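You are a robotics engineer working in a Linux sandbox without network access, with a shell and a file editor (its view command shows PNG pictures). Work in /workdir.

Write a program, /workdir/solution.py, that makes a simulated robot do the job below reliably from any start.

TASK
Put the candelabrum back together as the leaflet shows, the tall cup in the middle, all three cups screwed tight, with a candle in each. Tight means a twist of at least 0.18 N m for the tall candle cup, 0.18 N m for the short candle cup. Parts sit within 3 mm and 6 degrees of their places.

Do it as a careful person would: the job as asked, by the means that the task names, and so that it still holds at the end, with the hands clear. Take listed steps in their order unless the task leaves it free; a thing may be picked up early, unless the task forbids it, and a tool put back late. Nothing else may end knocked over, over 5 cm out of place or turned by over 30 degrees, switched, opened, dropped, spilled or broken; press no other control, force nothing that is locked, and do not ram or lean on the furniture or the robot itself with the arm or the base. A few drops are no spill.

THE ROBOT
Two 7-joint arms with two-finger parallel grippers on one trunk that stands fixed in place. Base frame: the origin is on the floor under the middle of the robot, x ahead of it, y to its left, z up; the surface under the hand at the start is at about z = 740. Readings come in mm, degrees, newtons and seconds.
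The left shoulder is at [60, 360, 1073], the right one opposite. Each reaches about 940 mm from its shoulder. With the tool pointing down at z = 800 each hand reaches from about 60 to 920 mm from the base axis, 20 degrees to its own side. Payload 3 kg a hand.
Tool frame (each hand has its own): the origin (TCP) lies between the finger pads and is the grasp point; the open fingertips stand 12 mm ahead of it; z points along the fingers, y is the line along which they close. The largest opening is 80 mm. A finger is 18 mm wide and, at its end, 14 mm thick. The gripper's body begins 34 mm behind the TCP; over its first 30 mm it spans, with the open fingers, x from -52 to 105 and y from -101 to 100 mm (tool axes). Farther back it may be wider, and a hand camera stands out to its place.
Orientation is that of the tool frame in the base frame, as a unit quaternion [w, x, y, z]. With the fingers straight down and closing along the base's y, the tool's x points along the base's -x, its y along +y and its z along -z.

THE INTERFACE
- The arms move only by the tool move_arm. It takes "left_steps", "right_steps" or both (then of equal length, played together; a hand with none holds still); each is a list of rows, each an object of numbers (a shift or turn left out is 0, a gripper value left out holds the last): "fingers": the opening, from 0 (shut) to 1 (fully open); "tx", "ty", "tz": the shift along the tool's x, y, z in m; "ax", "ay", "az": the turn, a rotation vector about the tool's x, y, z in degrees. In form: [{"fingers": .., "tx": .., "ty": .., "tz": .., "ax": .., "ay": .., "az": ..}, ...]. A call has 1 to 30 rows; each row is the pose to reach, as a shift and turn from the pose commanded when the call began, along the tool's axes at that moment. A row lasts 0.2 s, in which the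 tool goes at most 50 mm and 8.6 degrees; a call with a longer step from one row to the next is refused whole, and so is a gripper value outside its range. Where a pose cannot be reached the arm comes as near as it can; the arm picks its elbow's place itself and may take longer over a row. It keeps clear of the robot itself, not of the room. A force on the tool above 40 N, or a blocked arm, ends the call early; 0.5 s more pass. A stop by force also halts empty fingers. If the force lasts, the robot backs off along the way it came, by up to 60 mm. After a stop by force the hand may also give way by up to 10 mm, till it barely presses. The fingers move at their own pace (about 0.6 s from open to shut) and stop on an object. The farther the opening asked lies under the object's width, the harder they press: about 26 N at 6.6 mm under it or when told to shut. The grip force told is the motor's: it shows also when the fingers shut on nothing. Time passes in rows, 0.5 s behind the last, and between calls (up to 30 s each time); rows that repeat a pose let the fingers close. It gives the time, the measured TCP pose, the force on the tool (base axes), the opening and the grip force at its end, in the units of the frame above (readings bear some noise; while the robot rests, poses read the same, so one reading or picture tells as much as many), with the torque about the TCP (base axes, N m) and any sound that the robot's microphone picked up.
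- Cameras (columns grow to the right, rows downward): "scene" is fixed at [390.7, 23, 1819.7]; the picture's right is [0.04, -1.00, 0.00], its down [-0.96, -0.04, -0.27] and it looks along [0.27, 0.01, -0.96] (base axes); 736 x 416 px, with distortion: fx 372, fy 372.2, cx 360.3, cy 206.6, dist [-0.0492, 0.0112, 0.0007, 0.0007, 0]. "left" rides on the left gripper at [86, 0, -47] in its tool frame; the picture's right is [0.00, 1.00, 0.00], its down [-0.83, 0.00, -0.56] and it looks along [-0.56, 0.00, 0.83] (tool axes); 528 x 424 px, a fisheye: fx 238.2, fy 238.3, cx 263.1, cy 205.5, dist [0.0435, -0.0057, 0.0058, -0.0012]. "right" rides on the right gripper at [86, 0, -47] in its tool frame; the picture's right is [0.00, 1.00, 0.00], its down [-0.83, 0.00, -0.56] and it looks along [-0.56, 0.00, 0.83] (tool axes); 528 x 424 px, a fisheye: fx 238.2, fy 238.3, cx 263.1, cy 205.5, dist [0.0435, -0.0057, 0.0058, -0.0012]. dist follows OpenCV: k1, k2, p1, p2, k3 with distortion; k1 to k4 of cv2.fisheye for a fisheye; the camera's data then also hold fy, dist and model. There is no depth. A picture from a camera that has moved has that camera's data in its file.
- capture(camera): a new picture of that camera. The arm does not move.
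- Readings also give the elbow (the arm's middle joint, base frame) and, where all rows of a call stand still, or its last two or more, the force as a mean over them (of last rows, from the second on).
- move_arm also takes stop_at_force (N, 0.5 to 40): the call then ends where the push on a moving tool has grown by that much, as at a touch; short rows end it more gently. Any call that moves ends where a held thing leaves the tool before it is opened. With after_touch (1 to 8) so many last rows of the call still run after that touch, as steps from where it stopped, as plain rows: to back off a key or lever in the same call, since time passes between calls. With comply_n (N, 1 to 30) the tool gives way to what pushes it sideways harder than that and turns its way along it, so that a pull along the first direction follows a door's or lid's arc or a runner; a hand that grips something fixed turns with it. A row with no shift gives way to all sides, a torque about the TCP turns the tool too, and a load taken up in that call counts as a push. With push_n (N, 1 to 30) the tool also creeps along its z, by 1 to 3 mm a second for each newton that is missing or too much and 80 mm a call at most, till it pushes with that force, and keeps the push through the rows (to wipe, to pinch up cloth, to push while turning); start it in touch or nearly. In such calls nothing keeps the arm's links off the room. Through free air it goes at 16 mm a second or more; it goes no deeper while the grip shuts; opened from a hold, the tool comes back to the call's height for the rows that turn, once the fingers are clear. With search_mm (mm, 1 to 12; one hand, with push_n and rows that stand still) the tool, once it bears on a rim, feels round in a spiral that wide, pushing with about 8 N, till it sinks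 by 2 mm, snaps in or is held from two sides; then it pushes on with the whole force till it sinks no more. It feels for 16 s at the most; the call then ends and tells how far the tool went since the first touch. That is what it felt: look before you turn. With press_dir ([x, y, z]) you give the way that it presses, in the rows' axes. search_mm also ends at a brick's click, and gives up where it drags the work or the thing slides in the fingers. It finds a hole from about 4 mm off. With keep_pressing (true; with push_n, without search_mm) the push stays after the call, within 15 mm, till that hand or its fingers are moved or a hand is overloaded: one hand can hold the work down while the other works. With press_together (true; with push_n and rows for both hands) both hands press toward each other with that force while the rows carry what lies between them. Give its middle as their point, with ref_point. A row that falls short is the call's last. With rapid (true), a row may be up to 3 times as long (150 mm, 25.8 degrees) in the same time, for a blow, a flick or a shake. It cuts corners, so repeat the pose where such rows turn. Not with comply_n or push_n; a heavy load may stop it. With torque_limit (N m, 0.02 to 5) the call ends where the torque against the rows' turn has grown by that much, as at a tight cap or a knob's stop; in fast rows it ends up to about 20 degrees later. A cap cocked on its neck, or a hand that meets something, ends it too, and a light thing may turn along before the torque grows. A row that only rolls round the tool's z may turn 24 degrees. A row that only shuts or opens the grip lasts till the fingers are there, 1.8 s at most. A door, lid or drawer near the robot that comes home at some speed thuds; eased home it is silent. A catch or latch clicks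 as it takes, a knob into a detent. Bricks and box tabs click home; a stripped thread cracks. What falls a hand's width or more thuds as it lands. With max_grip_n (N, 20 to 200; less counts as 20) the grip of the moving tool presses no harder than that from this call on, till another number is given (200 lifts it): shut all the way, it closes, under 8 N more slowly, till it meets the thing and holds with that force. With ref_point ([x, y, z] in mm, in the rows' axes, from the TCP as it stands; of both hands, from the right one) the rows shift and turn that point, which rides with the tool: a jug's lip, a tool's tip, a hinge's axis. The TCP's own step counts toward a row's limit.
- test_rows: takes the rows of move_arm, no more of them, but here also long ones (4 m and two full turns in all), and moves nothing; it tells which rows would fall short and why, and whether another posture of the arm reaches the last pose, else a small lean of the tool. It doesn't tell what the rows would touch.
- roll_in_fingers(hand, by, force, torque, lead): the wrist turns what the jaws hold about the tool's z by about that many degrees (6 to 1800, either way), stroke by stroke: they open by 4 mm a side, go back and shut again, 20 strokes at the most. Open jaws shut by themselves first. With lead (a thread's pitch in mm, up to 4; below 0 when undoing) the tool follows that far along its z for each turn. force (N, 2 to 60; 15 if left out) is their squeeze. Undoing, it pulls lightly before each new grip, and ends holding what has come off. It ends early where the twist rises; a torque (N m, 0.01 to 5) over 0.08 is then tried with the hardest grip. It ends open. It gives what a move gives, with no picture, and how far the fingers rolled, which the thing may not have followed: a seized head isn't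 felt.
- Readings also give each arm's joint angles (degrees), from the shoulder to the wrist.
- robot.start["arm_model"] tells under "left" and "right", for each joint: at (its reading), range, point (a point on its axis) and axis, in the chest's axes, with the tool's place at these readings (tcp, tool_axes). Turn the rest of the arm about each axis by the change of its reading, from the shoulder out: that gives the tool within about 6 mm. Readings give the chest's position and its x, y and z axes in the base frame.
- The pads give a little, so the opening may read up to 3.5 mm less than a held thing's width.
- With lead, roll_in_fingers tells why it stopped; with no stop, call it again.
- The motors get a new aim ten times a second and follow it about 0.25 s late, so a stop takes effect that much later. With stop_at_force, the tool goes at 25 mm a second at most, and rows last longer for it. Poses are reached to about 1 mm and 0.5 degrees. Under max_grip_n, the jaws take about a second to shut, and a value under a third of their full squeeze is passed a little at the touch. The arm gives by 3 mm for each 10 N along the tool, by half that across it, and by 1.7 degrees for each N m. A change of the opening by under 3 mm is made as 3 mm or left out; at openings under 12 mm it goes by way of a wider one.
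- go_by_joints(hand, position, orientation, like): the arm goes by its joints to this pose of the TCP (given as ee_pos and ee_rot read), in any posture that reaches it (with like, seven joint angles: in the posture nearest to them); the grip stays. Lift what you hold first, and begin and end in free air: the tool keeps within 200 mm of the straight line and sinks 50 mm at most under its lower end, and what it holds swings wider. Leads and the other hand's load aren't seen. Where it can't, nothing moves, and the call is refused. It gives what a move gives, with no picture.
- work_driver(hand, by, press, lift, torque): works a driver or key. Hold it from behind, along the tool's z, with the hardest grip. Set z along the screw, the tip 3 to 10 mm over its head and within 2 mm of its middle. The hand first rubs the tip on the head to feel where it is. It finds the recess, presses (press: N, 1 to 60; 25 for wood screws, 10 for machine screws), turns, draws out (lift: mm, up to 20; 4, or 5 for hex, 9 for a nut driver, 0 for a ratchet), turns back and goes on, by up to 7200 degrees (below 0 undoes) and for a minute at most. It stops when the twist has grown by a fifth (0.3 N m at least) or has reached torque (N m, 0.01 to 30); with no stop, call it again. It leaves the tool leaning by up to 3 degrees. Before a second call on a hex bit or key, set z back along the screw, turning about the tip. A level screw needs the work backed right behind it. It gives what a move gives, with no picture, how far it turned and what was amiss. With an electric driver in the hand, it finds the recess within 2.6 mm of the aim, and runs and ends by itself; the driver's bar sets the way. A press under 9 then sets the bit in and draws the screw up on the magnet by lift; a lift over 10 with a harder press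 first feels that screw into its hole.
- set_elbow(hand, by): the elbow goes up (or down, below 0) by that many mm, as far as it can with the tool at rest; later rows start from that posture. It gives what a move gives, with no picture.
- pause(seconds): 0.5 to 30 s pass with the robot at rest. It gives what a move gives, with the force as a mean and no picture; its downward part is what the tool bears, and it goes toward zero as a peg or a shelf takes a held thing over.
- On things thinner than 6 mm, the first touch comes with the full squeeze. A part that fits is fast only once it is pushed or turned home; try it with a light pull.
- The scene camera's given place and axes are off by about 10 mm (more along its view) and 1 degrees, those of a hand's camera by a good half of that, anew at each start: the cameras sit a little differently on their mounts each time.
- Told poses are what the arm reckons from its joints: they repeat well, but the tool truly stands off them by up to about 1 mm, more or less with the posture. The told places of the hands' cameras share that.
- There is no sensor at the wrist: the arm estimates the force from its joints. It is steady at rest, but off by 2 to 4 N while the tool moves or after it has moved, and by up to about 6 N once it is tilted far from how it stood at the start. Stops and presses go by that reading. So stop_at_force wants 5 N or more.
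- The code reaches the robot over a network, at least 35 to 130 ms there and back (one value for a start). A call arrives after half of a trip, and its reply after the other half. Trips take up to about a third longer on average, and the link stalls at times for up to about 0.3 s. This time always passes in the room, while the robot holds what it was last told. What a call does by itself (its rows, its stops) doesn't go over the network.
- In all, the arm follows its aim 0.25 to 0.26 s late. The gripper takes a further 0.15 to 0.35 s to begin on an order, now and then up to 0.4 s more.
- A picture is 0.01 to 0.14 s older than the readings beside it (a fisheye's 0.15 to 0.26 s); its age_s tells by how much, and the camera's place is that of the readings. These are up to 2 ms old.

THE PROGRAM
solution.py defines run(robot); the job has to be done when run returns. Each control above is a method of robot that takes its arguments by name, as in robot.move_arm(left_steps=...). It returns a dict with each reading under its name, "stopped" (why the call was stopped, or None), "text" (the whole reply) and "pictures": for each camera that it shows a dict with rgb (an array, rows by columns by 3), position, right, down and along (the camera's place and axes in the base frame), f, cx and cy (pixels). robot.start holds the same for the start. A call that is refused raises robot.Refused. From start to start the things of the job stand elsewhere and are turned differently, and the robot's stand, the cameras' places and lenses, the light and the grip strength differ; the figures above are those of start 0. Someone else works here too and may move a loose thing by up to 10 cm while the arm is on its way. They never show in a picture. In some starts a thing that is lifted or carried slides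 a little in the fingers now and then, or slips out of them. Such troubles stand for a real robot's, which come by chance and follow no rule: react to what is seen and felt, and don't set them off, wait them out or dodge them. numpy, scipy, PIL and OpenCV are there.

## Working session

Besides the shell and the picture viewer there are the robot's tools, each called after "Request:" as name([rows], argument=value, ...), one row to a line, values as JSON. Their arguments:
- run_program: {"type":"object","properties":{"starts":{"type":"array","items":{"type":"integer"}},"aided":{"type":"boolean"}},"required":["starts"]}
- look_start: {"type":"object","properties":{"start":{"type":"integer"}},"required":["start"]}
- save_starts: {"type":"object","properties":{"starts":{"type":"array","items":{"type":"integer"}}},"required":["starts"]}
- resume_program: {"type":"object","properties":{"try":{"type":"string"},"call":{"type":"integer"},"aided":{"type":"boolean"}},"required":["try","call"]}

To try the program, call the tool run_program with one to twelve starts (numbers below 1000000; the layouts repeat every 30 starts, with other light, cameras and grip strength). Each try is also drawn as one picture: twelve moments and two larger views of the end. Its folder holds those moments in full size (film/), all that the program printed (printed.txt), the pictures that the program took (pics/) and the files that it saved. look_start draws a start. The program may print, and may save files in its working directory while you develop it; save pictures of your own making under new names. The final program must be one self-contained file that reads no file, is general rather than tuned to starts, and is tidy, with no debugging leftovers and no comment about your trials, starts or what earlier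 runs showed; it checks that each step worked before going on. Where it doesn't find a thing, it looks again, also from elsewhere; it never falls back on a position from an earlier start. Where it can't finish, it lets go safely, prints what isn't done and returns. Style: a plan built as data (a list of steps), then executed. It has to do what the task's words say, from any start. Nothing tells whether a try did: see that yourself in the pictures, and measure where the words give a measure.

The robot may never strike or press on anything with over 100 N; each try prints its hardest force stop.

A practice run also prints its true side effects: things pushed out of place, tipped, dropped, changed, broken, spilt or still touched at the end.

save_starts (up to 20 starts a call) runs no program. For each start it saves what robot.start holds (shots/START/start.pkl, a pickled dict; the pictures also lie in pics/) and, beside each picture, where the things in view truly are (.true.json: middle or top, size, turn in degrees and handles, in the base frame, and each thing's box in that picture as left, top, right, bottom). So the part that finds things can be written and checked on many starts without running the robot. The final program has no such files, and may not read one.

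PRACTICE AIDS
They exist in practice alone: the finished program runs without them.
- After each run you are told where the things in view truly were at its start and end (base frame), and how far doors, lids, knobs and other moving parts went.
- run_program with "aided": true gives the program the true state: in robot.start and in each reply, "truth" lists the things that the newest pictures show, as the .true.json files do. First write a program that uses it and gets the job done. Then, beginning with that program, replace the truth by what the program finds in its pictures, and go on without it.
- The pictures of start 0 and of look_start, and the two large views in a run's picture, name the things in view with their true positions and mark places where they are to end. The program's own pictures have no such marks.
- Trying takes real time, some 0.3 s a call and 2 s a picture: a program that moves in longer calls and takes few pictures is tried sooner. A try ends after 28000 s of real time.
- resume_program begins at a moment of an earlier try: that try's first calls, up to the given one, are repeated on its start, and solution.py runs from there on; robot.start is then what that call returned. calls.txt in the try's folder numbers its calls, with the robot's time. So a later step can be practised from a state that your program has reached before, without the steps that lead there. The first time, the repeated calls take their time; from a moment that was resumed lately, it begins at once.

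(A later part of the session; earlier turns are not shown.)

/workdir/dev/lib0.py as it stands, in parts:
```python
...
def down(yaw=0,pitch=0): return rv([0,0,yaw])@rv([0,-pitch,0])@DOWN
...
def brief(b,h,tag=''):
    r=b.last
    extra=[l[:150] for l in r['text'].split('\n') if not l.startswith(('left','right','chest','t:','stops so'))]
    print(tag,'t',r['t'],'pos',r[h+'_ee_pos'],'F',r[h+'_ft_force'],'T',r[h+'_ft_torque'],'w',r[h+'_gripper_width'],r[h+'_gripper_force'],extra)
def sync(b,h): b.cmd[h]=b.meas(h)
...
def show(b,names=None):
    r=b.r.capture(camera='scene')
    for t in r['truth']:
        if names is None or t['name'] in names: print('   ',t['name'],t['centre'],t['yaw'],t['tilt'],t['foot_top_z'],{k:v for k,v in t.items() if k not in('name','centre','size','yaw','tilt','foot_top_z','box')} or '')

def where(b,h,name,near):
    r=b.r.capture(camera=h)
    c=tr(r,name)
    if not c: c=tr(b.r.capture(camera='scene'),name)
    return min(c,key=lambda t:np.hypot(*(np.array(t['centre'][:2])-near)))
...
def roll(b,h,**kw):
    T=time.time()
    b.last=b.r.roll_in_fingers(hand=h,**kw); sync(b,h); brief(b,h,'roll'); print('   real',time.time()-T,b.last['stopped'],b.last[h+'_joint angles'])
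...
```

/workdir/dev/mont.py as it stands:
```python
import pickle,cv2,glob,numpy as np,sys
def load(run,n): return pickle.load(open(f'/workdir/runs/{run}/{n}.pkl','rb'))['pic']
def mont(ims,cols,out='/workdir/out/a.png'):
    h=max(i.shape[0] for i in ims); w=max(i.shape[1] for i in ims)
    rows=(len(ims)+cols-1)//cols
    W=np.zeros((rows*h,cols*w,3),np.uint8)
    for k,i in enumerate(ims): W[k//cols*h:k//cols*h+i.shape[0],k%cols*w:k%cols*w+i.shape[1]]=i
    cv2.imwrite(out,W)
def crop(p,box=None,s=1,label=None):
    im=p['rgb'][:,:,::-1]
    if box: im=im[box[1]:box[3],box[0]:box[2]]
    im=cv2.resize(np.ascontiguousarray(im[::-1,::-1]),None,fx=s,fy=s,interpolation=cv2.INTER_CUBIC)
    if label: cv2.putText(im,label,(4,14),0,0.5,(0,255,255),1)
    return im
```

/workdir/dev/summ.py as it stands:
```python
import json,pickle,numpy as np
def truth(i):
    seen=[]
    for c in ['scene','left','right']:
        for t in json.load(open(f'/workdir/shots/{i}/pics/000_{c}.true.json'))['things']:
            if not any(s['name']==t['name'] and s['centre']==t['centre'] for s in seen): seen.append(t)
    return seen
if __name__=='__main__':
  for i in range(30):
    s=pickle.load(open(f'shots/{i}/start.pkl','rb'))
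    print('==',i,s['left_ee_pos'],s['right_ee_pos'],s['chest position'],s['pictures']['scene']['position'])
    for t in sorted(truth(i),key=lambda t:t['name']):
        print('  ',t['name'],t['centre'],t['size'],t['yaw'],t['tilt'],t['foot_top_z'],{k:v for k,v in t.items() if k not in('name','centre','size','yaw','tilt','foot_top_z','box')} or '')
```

View /workdir/out/a.png

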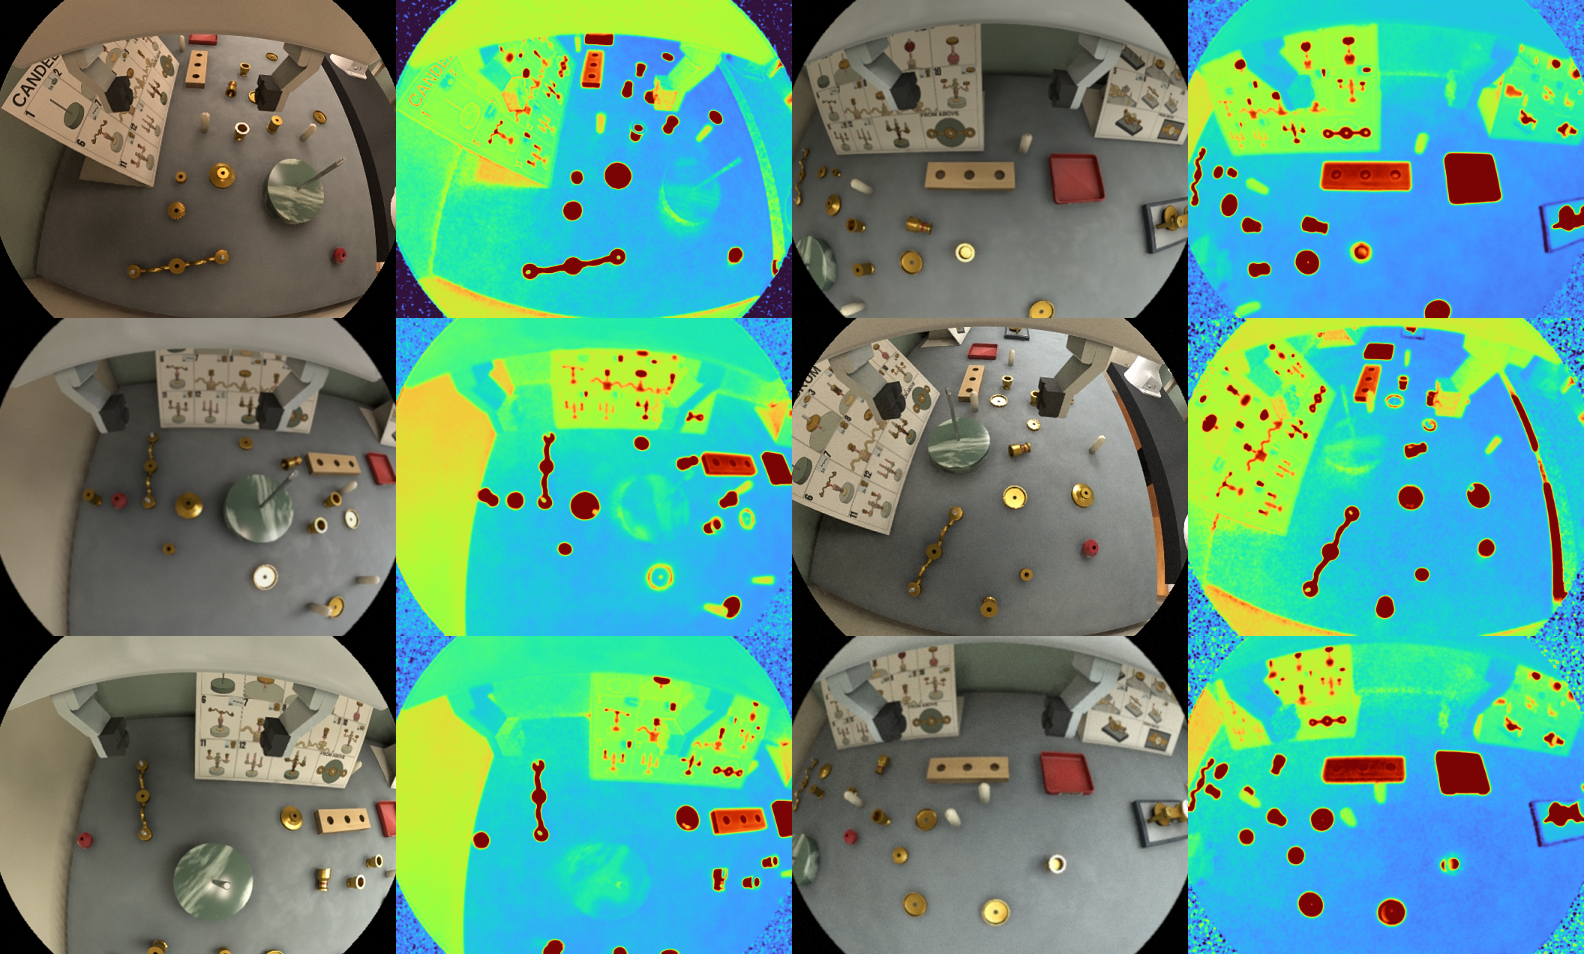

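```bash
mkdir -p /workdir/src; cd /workdir; cat > src/a_head.py <<'E'
"""Puts the candelabrum together as its leaflet shows.

The hand cameras survey the table, calibrate themselves on what they see and find each part by
fitting its outline. A list of steps is then worked off; every grasp and path is tested against
a model of the arm and the room, and every step is checked by sight or touch.
Lengths are in mm, angles in degrees, forces in N.
"""
import time
from dataclasses import dataclass, field, replace

import cv2
import numpy as np
from scipy import ndimage
from scipy.optimize import least_squares
from scipy.spatial.transform import Rotation

TABLE = 740.0
UP = np.array([0.0, 0.0, 1.0])
HANDS = ("left", "right")


class Failed(Exception):
    """A step that can't be finished."""


# ---------------------------------------------------------------- geometry

def turn(vector):
    """The rotation matrix of a rotation vector in degrees."""
    return Rotation.from_rotvec(vector, degrees=True).as_matrix()


def turn_of(matrix):
    return Rotation.from_matrix(matrix).as_rotvec(degrees=True)


def heading(yaw):
    return np.array([np.cos(np.radians(yaw)), np.sin(np.radians(yaw)), 0.0])


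def yaw_of(vector):
    return float(np.degrees(np.arctan2(vector[1], vector[0])))


def wrap(angle):
    return (angle + 180.0) % 360.0 - 180.0


def apart(a, b):
    """The distance of two points as seen from above."""
    return float(np.hypot(a[0] - b[0], a[1] - b[1]))


def ramp(value, low, high):
    return np.clip((value - low) / (high - low), 0.0, 1.0)


def disc(radius):
    return cv2.getStructuringElement(cv2.MORPH_ELLIPSE, (2 * radius + 1, 2 * radius + 1))


E
cat > src/b_parts.py <<'E'
# ---------------------------------------------------------------- the parts

def ring(radius, centre, axis=UP, count=40):
    across = np.cross(axis, [0.0, 1.0, 0.0])
    across /= np.linalg.norm(across)
    angles = np.linspace(0, 2 * np.pi, count, endpoint=False)[:, None]
    return np.asarray(centre) + radius * (np.cos(angles) * across
                                          + np.sin(angles) * np.cross(axis, across))


def lathe(profile, x=0.0):
    """Convex slices of a turned shape with this (radius, height) profile."""
    rings = [ring(r, (x, 0.0, z)) for r, z in profile]
    return [np.vstack(pair) for pair in zip(rings, rings[1:])]


def tube(radius, path):
    """Convex slices of a bent tube along these (x, z) points."""
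    points = np.array([(x, 0.0, z) for x, z in path])
    ways = np.gradient(points, axis=0)
    rings = [ring(radius, p, w / np.linalg.norm(w), 12) for p, w in zip(points, ways)]
    return [np.vstack(pair) for pair in zip(rings, rings[1:])]


@dataclass(eq=False)
class Kind:
    """A part's shape. Its frame has the origin in the middle of its foot and z along its axis."""
    name: str
    stuff: str                  # what it looks like: brass, ruby, wax, marble or steel
    profile: tuple              # (radius, height) from the foot up
    hole: tuple = None          # (radius, height) of the opening that shows from above
    grip: float = 0.0           # how far over its foot the fingertips end in a grasp from above
    width: float = 0.0          # what the fingers then close on
    lean: float = None          # the tilt of its axis when it lies, if it can lie
    extra: list = field(default_factory=list)

    def __post_init__(self):
        self.slices = lathe(self.profile) + self.extra
        self.points = np.vstack(self.slices)
        self.radius = max(r for r, _ in self.profile)
        self.height = self.profile[-1][1]


STUD_OUT, STUD_SEAT, STUD_TOP = 86.0, 12.0, 27.0
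ROD_TOP = 179.0
BRANCH = [(14, 6), (24, 6), (30, 9), (36, 16), (42, 20), (48, 20), (54, 16), (60, 9), (65, 6), (74, 6)]

BASE = Kind("marble base", "marble", ((70, 0), (70, 35)))
ROD = Kind("rod", "steel", ((3.9, 35), (3.9, 107), (3.9, ROD_TOP)))
BELL = Kind("bell foot", "brass", ((28, 0), (28, 6), (21, 12), (12, 15), (12, 20)),
            (4.4, 20), 1.5, 55.0)
STEM = Kind("fluted stem", "brass", ((13, 0), (13, 3), (12, 5), (12, 35), (13.3, 37), (13.3, 40)),
            (4.4, 40), 24.0, 26.3, 90.0)
BALL = Kind("ruby glass ball", "ruby", ((10, 0), (17.6, 10), (17.6, 18), (10.8, 28)),
            (4.4, 28), 5.0, 35.0)
COLLAR = Kind("beaded collar", "brass", ((17.3, 0), (17.5, 7), (9, 10)), (4.4, 10), 1.5, 34.8)
ARM = Kind("cross arm", "brass", ((15, 0), (15, 12)), (4.4, 12), 1.5, 29.8,
           extra=[piece for side in (1, -1) for piece in
                  lathe(((13, 0), (13, STUD_SEAT)), side * STUD_OUT)
                  + tube(4.3, [(side * x, z) for x, z in BRANCH])])
SPOOL = Kind("spool neck", "brass", ((10.3, 0), (10.3, 3), (9, 6), (9, 13), (10.1, 15), (10.1, 18)),
             (4.4, 18), 4.0, 19.8, 90.0)
PAN = Kind("drip pan", "brass", ((23.3, 0), (24, 10)), (4.4, 3), 1.5, 47.2)
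TALL_CUP = Kind("tall candle cup", "brass",
                ((11, 0), (11, 3), (8.3, 6), (8.3, 19), (13.8, 26), (13.8, 43), (15, 44), (15, 45)),
                (10.9, 45), 29.0, 29.6, 85.0)
SHORT_CUP = Kind("short candle cup", "brass",
                 ((11, 0), (11, 3), (8.3, 6), (8.3, 10), (13.8, 17), (13.8, 34), (15, 35), (15, 36)),
                 (10.9, 36), 24.0, 29.4, 83.0)
CANDLE = Kind("candle", "wax", ((8, 0), (9.8, 3), (9.8, 58), (4, 66)), None, 42.0, 19.4, 90.0)

INVENTORY = {BASE: 1, BELL: 1, STEM: 1, BALL: 1, COLLAR: 1, ARM: 1, SPOOL: 1,
             PAN: 3, TALL_CUP: 1, SHORT_CUP: 2, CANDLE: 3}


@dataclass(eq=False)
class Part:
    kind: Kind
    pos: np.ndarray
    rot: np.ndarray = field(default_factory=lambda: np.eye(3))
    state: str = "loose"        # loose, lost, held or fitted

    def at(self, points):
        """Points of the part's own frame in the base frame."""
        return self.pos + np.asarray(points, float) @ self.rot.T

    @property
    def middle(self):
        return self.at((0, 0, self.kind.height / 2))

    @property
    def upright(self):
        return self.rot[2, 2] > 0.9


def resting(kind, middle, yaw=0.0, tilt=0.0):
    """A part that rests on the table, its top tilted toward yaw."""
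    rot = turn(yaw * UP) @ turn((0, tilt, 0))
    pos = np.array([middle[0], middle[1], 0.0]) - rot[:, 2] * kind.height / 2
    pos[2] = TABLE - (kind.points @ rot[2]).min()
    return Part(kind, pos, rot)


E
cat > src/c_vision.py <<'E'
# ---------------------------------------------------------------- pictures

def finger_boxes(opening):
    """Both fingers as boxes (low corner, high corner) in the tool frame."""
    boxes = []
    for side in (1, -1):
        for half, inner, outer, back, front in ((9, 0, 14, -8, 12), (10, 4, 21, -20, -8),
                                                (11, 8, 27, -34, -20)):
            low, high = sorted((side * (opening / 2 + inner), side * (opening / 2 + outer)))
            boxes.append(((-half, low, back), (half, high, front)))
    return boxes


PALM_BOX = ((-24, -102, -92), (24, 102, -34))


class Eye:
    """A hand camera's own errors: of its place on the mount and of its colours."""

    def __init__(self):
        self.fix = np.zeros(6)      # shift and turn, in the camera's axes
        self.tint = None            # the table's colour as this camera shows it
        self.sightings = []         # (view, mark, height, pixel), to calibrate on


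class View:
    """One picture of a hand camera."""

    def __init__(self, eye, picture, tool_pos, tool_rot, opening):
        self.eye, self.lens = eye, picture
        self.rgb = np.asarray(picture["rgb"], np.float32)
        self.told_pos = np.array(picture["position"], float)
        self.told_axes = np.array([picture[k] for k in ("right", "down", "along")], float).T
        self.tool_pos, self.tool_rot, self.opening = tool_pos, tool_rot, opening
        self.maps = {}

    def pose(self, fix=None):
        fix = self.eye.fix if fix is None else fix
        return self.told_pos + self.told_axes @ fix[:3], self.told_axes @ turn(fix[3:])

    def bend(self, angle):
        k, square = self.lens["dist"], angle * angle
        return angle * (1 + square * (k[0] + square * (k[1] + square * (k[2] + square * k[3]))))

    def project(self, points, fix=None):
        origin, axes = self.pose(fix)
        local = (np.asarray(points) - origin) @ axes
        off = np.hypot(local[..., 0], local[..., 1]) + 1e-9
        scale = self.bend(np.minimum(np.arctan2(off, local[..., 2]), 1.5)) / off
        return np.stack([self.lens["cx"] + self.lens["f"] * scale * local[..., 0],
                         self.lens["cy"] + self.lens["fy"] * scale * local[..., 1]], -1)

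    def rays(self, pixels):
        x = (pixels[..., 0] - self.lens["cx"]) / self.lens["f"]
        y = (pixels[..., 1] - self.lens["cy"]) / self.lens["fy"]
        off = np.hypot(x, y) + 1e-9
        angle = off
        for _ in range(5):
            angle = angle * off / self.bend(angle)
        local = np.stack([x / off * np.sin(angle), y / off * np.sin(angle), np.cos(angle)], -1)
        return local @ self.pose()[1].T

    def on_level(self, pixel, z):
        origin, ray = self.pose()[0], self.rays(np.asarray(pixel, float))
        return origin + ray * (z - origin[2]) / min(ray[2], -1e-3)

    def scale(self, point):
        """Pixels to the mm at this point."""
        return self.lens["f"] / np.linalg.norm(point - self.pose()[0])

    def usable(self):
        """Where the picture shows the room, and not the gripper or the lens's rim."""
        if "usable" not in self.maps:
            rows, columns = self.rgb.shape[:2]
            pixels = np.dstack(np.meshgrid(np.arange(0.5, columns, 2), np.arange(0.5, rows, 2)))
            rays = self.rays(pixels)
            free = rays @ self.pose()[1][:, 2] > np.cos(1.03)
            origin = (self.pose()[0] - self.tool_pos) @ self.tool_rot
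            inverse = 1.0 / (rays @ self.tool_rot + 1e-9)
            for low, high in finger_boxes(self.opening) + [PALM_BOX]:
                a, b = (np.array(low) - origin) * inverse, (np.array(high) - origin) * inverse
                free &= np.minimum(a, b).max(-1).clip(0) > np.maximum(a, b).min(-1)
            free = cv2.erode(free.astype(np.uint8), disc(2), borderValue=0)
            self.maps["usable"] = cv2.resize(free, (columns, rows), interpolation=cv2.INTER_NEAREST)
        return self.maps["usable"]

    def shows(self, points):
        return sample(self.usable(), self.project(points)) > 0

    def table_tint(self):
        grid = np.mgrid[400:820:10, -300:480:10, TABLE:TABLE + 1].reshape(3, -1).T
        logs = np.log(sample(self.rgb, self.project(grid[self.shows(grid)])) + 4)
        return np.median(logs - logs.mean(1, keepdims=True), 0)

    def tones(self):
        """Yellowness, greenness and brightness as log ratios; the table's hue is zero."""
        if "tones" not in self.maps:
            red, green, blue = cv2.split(np.log(cv2.GaussianBlur(self.rgb, (0, 0), 0.7) + 4)
                                         - self.eye.tint.astype(np.float32))
            self.maps["tones"] = red - blue, green - (red + blue) / 2, (red + green + blue) / 3
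        return self.maps["tones"]

    def likeness(self, stuff):
        """A map that drops by about 1 where a thing of this stuff ends."""
        if stuff not in self.maps:
            yellow, green, bright = self.tones()
            if stuff == "brass":
                glare = ramp(self.rgb[..., 0], 215, 245)
                like = np.maximum(ramp(yellow, 0.35, 0.8) * ramp(green + 0.15 * yellow, -0.12, 0.02), glare)
            elif stuff == "ruby":
                like = ramp(-green, 0.08, 0.3)
            elif stuff == "wax":
                like = np.where(yellow < 0.6, yellow.clip(-0.2, 0.4) / 0.2 + bright / 0.8, bright / 0.8)
            elif stuff == "marble":
                like = green.clip(-0.05, 0.2) / 0.1 + yellow.clip(-0.1, 0.2) / 0.3
            else:
                like = -bright / 0.5 - yellow
            self.maps[stuff] = like.astype(np.float32)
        return self.maps[stuff]

    def colours(self):
        """Linear colours with the hue stressed, in which edges are pinned down."""
        if "colours" not in self.maps:
            red, green, blue = cv2.split(cv2.GaussianBlur(self.rgb, (0, 0), 0.6)
                                         * np.exp(-self.eye.tint).astype(np.float32))
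            self.maps["colours"] = cv2.merge([red - blue, 1.5 * (green - (red + blue) / 2),
                                              (red + green + blue) / 6])
        return self.maps["colours"]

    def patches(self, stuff):
        """A mask of what may be a part of this stuff."""
        yellow, green, _ = self.tones()
        if stuff == "wax":
            yellow = cv2.GaussianBlur(yellow, (0, 0), 1.0)
            width = int(16 * self.scale(self.on_level((self.lens["cx"], 120), TABLE + 50))) + 3
            strong = cv2.dilate((yellow > 0.55).astype(np.uint8), disc(3))
            mask = (cv2.morphologyEx(yellow, cv2.MORPH_TOPHAT, disc(width)) > 0.11) & (strong == 0)
            mask = cv2.morphologyEx(mask.astype(np.uint8), cv2.MORPH_OPEN, disc(2))
        elif stuff == "marble":
            mask = (cv2.GaussianBlur(green, (0, 0), 2.0) > 0.045) & (yellow < 0.3)
            mask = cv2.morphologyEx(mask.astype(np.uint8), cv2.MORPH_OPEN, disc(2))
            mask = cv2.morphologyEx(mask, cv2.MORPH_CLOSE, disc(7))
        else:
            mask = (self.likeness(stuff) > 0.5).astype(np.uint8)
        return ndimage.binary_fill_holes(mask).astype(np.uint8) * self.usable()

    def cover(self, parts, grow=0):
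        """A mask of where these parts show."""
        mask = np.zeros(self.rgb.shape[:2], np.uint8)
        for part in parts:
            draw(mask, [self.project(part.at(piece)) for piece in part.kind.slices])
        return cv2.dilate(mask, disc(grow)) if grow else mask


def sample(image, pixels):
    """The image at these pixels; zero outside it."""
    flat = np.ascontiguousarray(pixels, np.float32).reshape(-1, 2)
    if not len(flat):
        return np.zeros(pixels.shape[:-1] + image.shape[2:], image.dtype)
    padded = np.resize(flat, (-(-len(flat) // 256), 256, 2))
    values = cv2.remap(image, padded, None, cv2.INTER_LINEAR).reshape(-1, *image.shape[2:])
    return values[:len(flat)].reshape(pixels.shape[:-1] + image.shape[2:])


def draw(mask, pieces):
    for pixels in pieces:
        cv2.fillConvexPoly(mask, cv2.convexHull(np.round(pixels * 16).astype(np.int32)), 1, shift=4)


# ---------------------------------------------------------------- fitting outlines

def outline(view, part):
    """Points on the part that bound it in this view, with their outward normals in the picture."""
    points = part.at(part.kind.points)
    pixels = view.project(points)
    corner = pixels.min(0) - 3
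    size = pixels.max(0) + 3 - corner
    zoom = float(np.clip(400 / size.max(), 2, 8))
    mask = np.zeros(np.ceil(size[::-1] * zoom).astype(int), np.uint8)
    cuts = np.cumsum([len(piece) for piece in part.kind.slices])[:-1]
    draw(mask, np.split((pixels - corner) * zoom, cuts))
    line = max(cv2.findContours(mask, cv2.RETR_EXTERNAL, cv2.CHAIN_APPROX_NONE)[0], key=len)
    line = ndimage.gaussian_filter1d(line[:, 0] / zoom + corner, 0.5 * zoom, axis=0, mode="wrap")
    way = np.roll(line, -int(zoom), 0) - np.roll(line, int(zoom), 0)
    every = max(int(1.5 * zoom), len(line) // 160)
    line, way = line[::every], way[::every]
    normals = way[:, ::-1] * (-1, 1) / (np.linalg.norm(way, axis=1, keepdims=True) + 1e-9)
    origin = view.pose()[0]
    nearest = np.linalg.norm(line[:, None] - pixels[None, ::2], axis=2).argmin(1) * 2
    depth = np.linalg.norm(points[nearest] - origin, axis=1, keepdims=True)
    return origin + view.rays(line) * depth, normals


def hole_outline(view, part):
    radius, height = part.kind.hole
    points = part.at(ring(radius, (0, 0, height)))
    pixels = view.project(points)
    way = np.roll(pixels, -1, 0) - np.roll(pixels, 1, 0)
    normals = way[:, ::-1] * (-1, 1) / (np.linalg.norm(way, axis=1, keepdims=True) + 1e-9)
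    return points, normals * np.sign(((pixels - pixels.mean(0)) * normals).sum())


def find_edges(view, stuff, pixels, normals, reach):
    """How far out along each normal the stuff's edge lies, and how clear it is (0 to 1)."""
    steps = np.arange(-reach - 1.5, reach + 1.6, 0.5)
    spots = pixels[:, None] + normals[:, None] * steps[:, None]
    colours = sample(view.colours(), spots)
    sharp = np.linalg.norm(colours[:, 4:-2] - colours[:, 2:-4], axis=2)
    if stuff == "steel":
        clear = ramp(np.linalg.norm(colours[:, 6:] - colours[:, :-6], axis=2), 2, 12)
    else:
        like = sample(view.likeness(stuff), spots)
        clear = ramp(like[:, :-6] - like[:, 6:], 0.1, 0.7)
    steps = steps[3:-3]
    merit = clear * sharp
    best = (merit * np.exp(-0.7 * (steps / reach) ** 2)).argmax(1)
    near = np.abs(steps - steps[best, None]) < 1.1
    weights = near * merit ** 2 + 1e-9
    return (weights * steps).sum(1) / weights.sum(1), clear[np.arange(len(best)), best]


def measure(view, part, reach, hidden=None):
    """Outline points, normals, edge offsets and clearness for what this view shows of the part."""
    lines = [(part.kind.stuff, *outline(view, part))]
    if part.kind.hole and part.state != "fitted":
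        toward = view.pose()[0] - part.middle
        facing = part.rot[:, 2] @ toward / np.linalg.norm(toward)
        if facing * part.kind.hole[0] * view.scale(part.middle) > 3.0:
            lines.append(("hole", *hole_outline(view, part)))
    found = []
    for stuff, points, normals in lines:
        pixels = view.project(points)
        keep = sample(view.usable(), pixels) > 0
        if hidden is not None and stuff != "hole":
            keep &= sample(hidden, pixels + normals) == 0
        found.append((points[keep], normals[keep],
                      *find_edges(view, stuff, pixels[keep], normals[keep], reach)))
    return [np.concatenate(column) for column in zip(*found)]


def shifts(*ways, doubt=30.0):
    """Freedoms of a fit: (shift and turn for one unit, how many units it may be off)."""
    return [(np.r_[way, 0, 0, 0], doubt) for way in ways]


def turns(*axes, doubt=30.0):
    return [(np.r_[0, 0, 0, axis], doubt) for axis in axes]


def on_table(part):
    """The freedoms of a part that rests on the table."""
    round_from_above = abs(part.rot[2, 2]) > 0.9 and not part.kind.extra
    return shifts((1, 0, 0), (0, 1, 0)) + ([] if round_from_above else turns(UP))


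def fit(part, views, freedoms=None, reaches=(8, 4, 2), hidden=None):
    """Moves a copy of the part till its outline lies on the pictures' edges.

    Returns the copy and the share of its visible outline that the pictures bear out.
    """
    freedoms = freedoms or on_table(part)
    ways = np.array([way for way, _ in freedoms], float)
    stiffness = np.diag([doubt ** -2.0 for _, doubt in freedoms])
    hidden = hidden or {}
    moved = np.zeros(len(ways))
    for reach in reaches:
        slopes, offsets, weights = [], [], []
        for view in views:
            points, normals, offset, clear = measure(view, part, reach, hidden.get(view))
            flows = ways[:, None, :3] + np.cross(np.radians(ways[:, None, 3:]), points - part.middle)
            change = (view.project(points + 0.1 * flows) - view.project(points)) / 0.1
            slopes.append((change * normals).sum(2).T)
            offsets.append(offset)
            weights.append(clear)
        slopes, offsets, weights = map(np.concatenate, (slopes, offsets, weights))
        if len(offsets) < 12:
            return part, 0.0
        step = np.zeros(len(ways))
        for spread in reach * np.array([1.0, 0.6, 0.4, 0.3, 0.3]):
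            trust = weights / (1 + ((offsets - slopes @ step) / spread) ** 2) ** 2
            step = np.linalg.solve(slopes.T @ (trust[:, None] * slopes) + stiffness,
                                   slopes.T @ (trust * offsets) - stiffness @ moved)
        moved += step
        shift, spin = step @ ways[:, :3], turn(step @ ways[:, 3:])
        part = replace(part, pos=part.middle + shift + spin @ (part.pos - part.middle),
                       rot=spin @ part.rot)
    return part, float(np.mean(weights * np.exp(-((offsets - slopes @ step) / 1.2) ** 2)))


def blobs(view, stuff, known=()):
    """Patches of this stuff that no known part explains.

    Each is (middle pixel, area in pixels, the two pixels at the ends of its long axis).
    """
    mask = view.patches(stuff) & (1 - view.cover(known, 2))
    count, labels, stats, middles = cv2.connectedComponentsWithStats(mask)
    found = []
    for index in range(1, count):
        if stats[index, cv2.CC_STAT_AREA] >= 40:
            pixels = np.argwhere(labels == index)[:, ::-1] - middles[index]
            spread, axes = np.linalg.eigh(pixels.T @ pixels / len(pixels))
            half = axes[:, 1] * np.sqrt(spread[1])
            found.append((middles[index], len(pixels), (middles[index] - half, middles[index] + half)))
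    return found


def seeing(views, part):
    """The views that show the part well."""
    points = part.at(part.kind.points[::7])
    return [view for view in views if view.shows(points).mean() > 0.8
            and view.pose()[0][2] - part.middle[2] > 0.6 * apart(view.pose()[0], part.middle)]


def candidates(kind, views, tilts, known=()):
    """Poses in which such a part may rest in these views, as (support, part), the best first."""
    guesses = []
    for view in views:
        for middle, area, ends in blobs(view, kind.stuff, known):
            for tilt in tilts:
                z = resting(kind, (0, 0), 0, tilt).middle[2]
                place = view.on_level(middle, z)
                if not (280 < place[0] < 1050 and -480 < place[1] < 750):
                    continue
                yaw = yaw_of(view.on_level(ends[1], z) - view.on_level(ends[0], z))
                for way in ((yaw, yaw + 180) if 0 < tilt < 180 else (yaw if kind.extra else 0,)):
                    part = resting(kind, place, way, tilt)
                    misfit = abs(np.log(area / (view.cover([part]).sum() + 1.0)))
                    if misfit < 0.75:
                        guesses.append((misfit, part))
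    tried, found = [], []
    hidden = {view: view.cover(known, 1) for view in views}
    for _, part in sorted(guesses, key=lambda guess: guess[0]):
        if any(apart(part.middle, other.middle) < 0.4 * kind.radius + 4
               and part.rot[:, 2] @ other.rot[:, 2] > 0.9 for other in tried):
            continue
        tried.append(part)
        good = seeing(views, part)
        if len(good) >= min(2, len(views)):
            part, support = fit(part, good, reaches=(12, 6, 3, 2) if kind is BASE else (6, 3, 2),
                                hidden=hidden)
            found.append((support, part))
            tried.append(part)
    return sorted(found, key=lambda entry: -entry[0])


# ---------------------------------------------------------------- calibrating

def calibrate(eye, free_heights=False):
    """Finds the camera's true place on the hand from marks that it saw from several poses."""
    sightings = eye.sightings
    marks = {mark: index for index, mark in enumerate({s[1]: 0 for s in sightings})}
    which = np.array([marks[s[1]] for s in sightings])
    heights = np.array([s[2] for s in sightings])
    pixels = np.array([s[3] for s in sightings])
    groups = {view: np.array([s[0] is view for s in sightings]) for view, *_ in sightings}
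    places = np.array([view.on_level(pixel, z) for view, _, z, pixel in sightings])
    doubts = np.array([np.hypot(0.3, 0.3 * s[0].scale(p)) for s, p in zip(sightings, places)])
    first = np.array([places[which == index].mean(0) for index in range(len(marks))])
    first[:, 2] = 0.0

    def errors(values):
        fix, spots = values[:6], values[6:].reshape(-1, 3)
        points = spots[which] + heights[:, None] * UP
        seen = np.empty_like(pixels)
        for view, group in groups.items():
            seen[group] = view.project(points[group], fix)
        return np.r_[((seen - pixels) / doubts[:, None]).ravel(), fix / (8, 8, 8, 1, 1, 1),
                     spots[:, 2] / (6.0 if free_heights else 0.2)]

    eye.fix = least_squares(errors, np.r_[eye.fix, first.ravel()], loss="cauchy", f_scale=2.0,
                            max_nfev=25).x[:6]
    for view in groups:
        view.maps.pop("usable", None)


def calibrate_roughly(eye, views):
    """A first calibration on the middles of small brass patches."""
    marks = []
    for view in views:
        for middle, area, _ in blobs(view, "brass"):
            place = view.on_level(middle, TABLE + 12)
            size = np.sqrt(area) / view.scale(place)
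            whole = view.shows(place + ring(0.8 * size, (0, 0, 0), count=12)).all()
            if whole and 14 < size < 60:
                mark = next((m for m in marks if apart(m[0][0], place) < 22), None)
                if mark is None:
                    marks.append([(place, view, middle)])
                else:
                    mark.append((place, view, middle))
    eye.sightings = [(view, index, TABLE + 12, pixel) for index, mark in enumerate(marks)
                     if len(mark) >= 3 for _, view, pixel in mark]
    if len(eye.sightings) >= 9:
        calibrate(eye, free_heights=True)
    eye.sightings = []


def note_sighting(view, part, mark):
    """Keeps the pixel at which this view shows the part, for calibrating."""
    seen, support = fit(part, [view], reaches=(4, 2, 2))
    if support > 0.6:
        view.eye.sightings.append((view, mark, seen.middle[2], view.project(seen.middle)))


E
cat > dev/tv.py <<'E'
import sys,pickle,json,glob,time; sys.path.insert(0,'/workdir/dev')
from mont import mont
from summ import truth
def src(*names):
    g={'__name__':'sol'}
    import types; m=types.ModuleType('sol'); sys.modules['sol']=m
    for f in sorted(glob.glob('/workdir/src/*.py')):
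        if not names or f.split('/')[-1][0] in names: exec(compile(open(f).read(),f,'exec'),m.__dict__)
    return m
import numpy as np,cv2
from scipy.spatial.transform import Rotation
def qmat(q): return Rotation.from_quat([q[1],q[2],q[3],q[0]]).as_matrix()
def loadview(S,eye,run,n,h):
    d=pickle.load(open(f'/workdir/runs/{run}/{n}.pkl','rb')); r=d['read']
    return S.View(eye,d['pic'],np.array(r[h+'_ee_pos']),qmat(r[h+'_ee_rot']),r[h+'_gripper_width'])
def survey(S,st):
    eyes={h:S.Eye() for h in('left','right')}
    V={'right':[loadview(S,eyes['right'],f'009_start{st}',f's{k}','right') for k in range(5)],'left':[loadview(S,eyes['left'],f'009_start{st}',f's{k}','left') for k in range(6,13)]}
    for h in V: eyes[h].tint=np.median([v.table_tint() for v in V[h]],0)
    return eyes,V
STARTS=[1,3,7,9,11,12,15,16,20,25,26,29]
def overlay(S,v,parts,z=4,pad=14,label='',centre=None,size=None):
    px=np.vstack([v.project(p.at(p.kind.points)) for p in parts]); c=(px.min(0)+px.max(0))/2
    size=size or (px.max(0)-px.min(0)).max()+2*pad
    z=z if z>0 else -z/size
    M=np.array([[-z,0,z*(c[0]+size/2)],[0,-z,z*(c[1]+size/2)]])
    im=cv2.warpAffine(np.ascontiguousarray(v.rgb[...,::-1]).astype(np.uint8),M,(int(size*z),int(size*z)),flags=cv2.INTER_CUBIC)
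    for p in parts:
        P,N,off,cl=S.measure(v,p,2)
        for q,o,k in zip(v.project(P),off,cl):
            u=M@[q[0],q[1],1]; cv2.circle(im,(int(u[0]*16),int(u[1]*16)),16,(0,255,0) if k>0.5 and abs(o)<1 else (255,0,255),-1,cv2.LINE_AA,4)
    cv2.putText(im,label,(4,14),0,0.45,(0,255,255),1)
    return im
E
python3 - <<'E'
import sys; sys.path.insert(0,'dev')
from tv import *
S=src()
for st in STARTS[:4]:
    t0=time.time()
    eyes,V=survey(S,st)
    for h in V: S.calibrate_roughly(eyes[h],V[h]); print(st,h,eyes[h].fix.round(2))
    print(time.time()-t0)
    views=V['left']+V['right']; T=truth(st)
    for kind,n in S.INVENTORY.items():
        t0=time.time()
        c=S.candidates(kind,views,[kind.lean] if kind is S.TALL_CUP else [0])
        out=[]
        for s,p in c[:n+2]:
            t=min(T,key=lambda t:S.apart(t['centre'],p.middle))
            out.append(f"{s:.2f} {t['name'][:9]} {S.apart(t['centre'],p.middle):.1f}")
        print(f'  {kind.name:18s}{len(c):3d} {time.time()-t0:.1f}s',' | '.join(out))
E
```

```text
Traceback (most recent call last):
  File "<stdin>", line 6, in <module>
  File "/workdir/dev/tv.py", line 18, in survey
    V={'right':[loadview(S,eyes['right'],f'009_start{st}',f's{k}','right') for k in range(5)],'left':[loadview(S,eyes['left'],f'009_start{st}',f's{k}','left') for k in range(6,13)]}
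                ~~~~~~~~^^^^^^^^^^^^^^^^^^^^^^^^^^^^^^^^^^^^^^^^^^^^^^^^^^
  File "/workdir/dev/tv.py", line 15, in loadview
    return S.View(eye,d['pic'],np.array(r[h+'_ee_pos']),qmat(r[h+'_ee_rot']),r[h+'_gripper_width'])
                                        ~^^^^^^^^^^^^^
KeyError: 'right_ee_pos'
```

```bash
cd /workdir; ls; ls src dev; wc -l src/* dev/*.py; cat src/a_head.py; cat src/b_parts.py
```

```text
dev
out
pics
runs
shots
solution.py
src
start0
dev:
cam0.py
lib0.py
mont.py
summ.py
tv.py

src:
a_head.py
b_parts.py
c_vision.py
   61 src/a_head.py
  103 src/b_parts.py
  403 src/c_vision.py
   16 dev/cam0.py
   88 dev/lib0.py
   14 dev/mont.py
   13 dev/summ.py
   33 dev/tv.py
  731 total
"""Puts the candelabrum together as its leaflet shows.

The hand cameras survey the table, calibrate themselves on what they see and find each part by
fitting its outline. A list of steps is then worked off; every grasp and path is tested against
a model of the arm and the room, and every step is checked by sight or touch.
Lengths are in mm, angles in degrees, forces in N.
"""
import time
from dataclasses import dataclass, field, replace

import cv2
import numpy as np
from scipy import ndimage
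from scipy.optimize import least_squares
from scipy.spatial.transform import Rotation

TABLE = 740.0
UP = np.array([0.0, 0.0, 1.0])
HANDS = ("left", "right")


class Failed(Exception):
    """A step that can't be finished."""


# ---------------------------------------------------------------- geometry

def turn(vector):
    """The rotation matrix of a rotation vector in degrees."""
    return Rotation.from_rotvec(vector, degrees=True).as_matrix()


def turn_of(matrix):
    return Rotation.from_matrix(matrix).as_rotvec(degrees=True)


def heading(yaw):
    return np.array([np.cos(np.radians(yaw)), np.sin(np.radians(yaw)), 0.0])


def yaw_of(vector):
    return float(np.degrees(np.arctan2(vector[1], vector[0])))


def wrap(angle):
    return (angle + 180.0) % 360.0 - 180.0


def apart(a, b):
    """The distance of two points as seen from above."""
    return float(np.hypot(a[0] - b[0], a[1] - b[1]))


def ramp(value, low, high):
    return np.clip((value - low) / (high - low), 0.0, 1.0)


def disc(radius):
    return cv2.getStructuringElement(cv2.MORPH_ELLIPSE, (2 * radius + 1, 2 * radius + 1))


# ---------------------------------------------------------------- the parts

def ring(radius, centre, axis=UP, count=40):
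    across = np.cross(axis, [0.0, 1.0, 0.0])
    across /= np.linalg.norm(across)
    angles = np.linspace(0, 2 * np.pi, count, endpoint=False)[:, None]
    return np.asarray(centre) + radius * (np.cos(angles) * across
                                          + np.sin(angles) * np.cross(axis, across))


def lathe(profile, x=0.0):
    """Convex slices of a turned shape with this (radius, height) profile."""
    rings = [ring(r, (x, 0.0, z)) for r, z in profile]
    return [np.vstack(pair) for pair in zip(rings, rings[1:])]


def tube(radius, path):
    """Convex slices of a bent tube along these (x, z) points."""
    points = np.array([(x, 0.0, z) for x, z in path])
    ways = np.gradient(points, axis=0)
    rings = [ring(radius, p, w / np.linalg.norm(w), 12) for p, w in zip(points, ways)]
    return [np.vstack(pair) for pair in zip(rings, rings[1:])]


@dataclass(eq=False)
class Kind:
    """A part's shape. Its frame has the origin in the middle of its foot and z along its axis."""
    name: str
    stuff: str                  # what it looks like: brass, ruby, wax, marble or steel
    profile: tuple              # (radius, height) from the foot up
    hole: tuple = None          # (radius, height) of the opening that shows from above
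    grip: float = 0.0           # how far over its foot the fingertips end in a grasp from above
    width: float = 0.0          # what the fingers then close on
    lean: float = None          # the tilt of its axis when it lies, if it can lie
    extra: list = field(default_factory=list)

    def __post_init__(self):
        self.slices = lathe(self.profile) + self.extra
        self.points = np.vstack(self.slices)
        self.radius = max(r for r, _ in self.profile)
        self.height = self.profile[-1][1]


STUD_OUT, STUD_SEAT, STUD_TOP = 86.0, 12.0, 27.0
ROD_TOP = 179.0
BRANCH = [(14, 6), (24, 6), (30, 9), (36, 16), (42, 20), (48, 20), (54, 16), (60, 9), (65, 6), (74, 6)]

BASE = Kind("marble base", "marble", ((70, 0), (70, 35)))
ROD = Kind("rod", "steel", ((3.9, 35), (3.9, 107), (3.9, ROD_TOP)))
BELL = Kind("bell foot", "brass", ((28, 0), (28, 6), (21, 12), (12, 15), (12, 20)),
            (4.4, 20), 1.5, 55.0)
STEM = Kind("fluted stem", "brass", ((13, 0), (13, 3), (12, 5), (12, 35), (13.3, 37), (13.3, 40)),
            (4.4, 40), 24.0, 26.3, 90.0)
BALL = Kind("ruby glass ball", "ruby", ((10, 0), (17.6, 10), (17.6, 18), (10.8, 28)),
            (4.4, 28), 5.0, 35.0)
COLLAR = Kind("beaded collar", "brass", ((17.3, 0), (17.5, 7), (9, 10)), (4.4, 10), 1.5, 34.8)
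ARM = Kind("cross arm", "brass", ((15, 0), (15, 12)), (4.4, 12), 1.5, 29.8,
           extra=[piece for side in (1, -1) for piece in
                  lathe(((13, 0), (13, STUD_SEAT)), side * STUD_OUT)
                  + tube(4.3, [(side * x, z) for x, z in BRANCH])])
SPOOL = Kind("spool neck", "brass", ((10.3, 0), (10.3, 3), (9, 6), (9, 13), (10.1, 15), (10.1, 18)),
             (4.4, 18), 4.0, 19.8, 90.0)
PAN = Kind("drip pan", "brass", ((23.3, 0), (24, 10)), (4.4, 3), 1.5, 47.2)
TALL_CUP = Kind("tall candle cup", "brass",
                ((11, 0), (11, 3), (8.3, 6), (8.3, 19), (13.8, 26), (13.8, 43), (15, 44), (15, 45)),
                (10.9, 45), 29.0, 29.6, 85.0)
SHORT_CUP = Kind("short candle cup", "brass",
                 ((11, 0), (11, 3), (8.3, 6), (8.3, 10), (13.8, 17), (13.8, 34), (15, 35), (15, 36)),
                 (10.9, 36), 24.0, 29.4, 83.0)
CANDLE = Kind("candle", "wax", ((8, 0), (9.8, 3), (9.8, 58), (4, 66)), None, 42.0, 19.4, 90.0)

INVENTORY = {BASE: 1, BELL: 1, STEM: 1, BALL: 1, COLLAR: 1, ARM: 1, SPOOL: 1,
             PAN: 3, TALL_CUP: 1, SHORT_CUP: 2, CANDLE: 3}


@dataclass(eq=False)
class Part:
    kind: Kind
    pos: np.ndarray
    rot: np.ndarray = field(default_factory=lambda: np.eye(3))
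    state: str = "loose"        # loose, lost, held or fitted

    def at(self, points):
        """Points of the part's own frame in the base frame."""
        return self.pos + np.asarray(points, float) @ self.rot.T

    @property
    def middle(self):
        return self.at((0, 0, self.kind.height / 2))

    @property
    def upright(self):
        return self.rot[2, 2] > 0.9


def resting(kind, middle, yaw=0.0, tilt=0.0):
    """A part that rests on the table, its top tilted toward yaw."""
    rot = turn(yaw * UP) @ turn((0, tilt, 0))
    pos = np.array([middle[0], middle[1], 0.0]) - rot[:, 2] * kind.height / 2
    pos[2] = TABLE - (kind.points @ rot[2]).min()
    return Part(kind, pos, rot)
```

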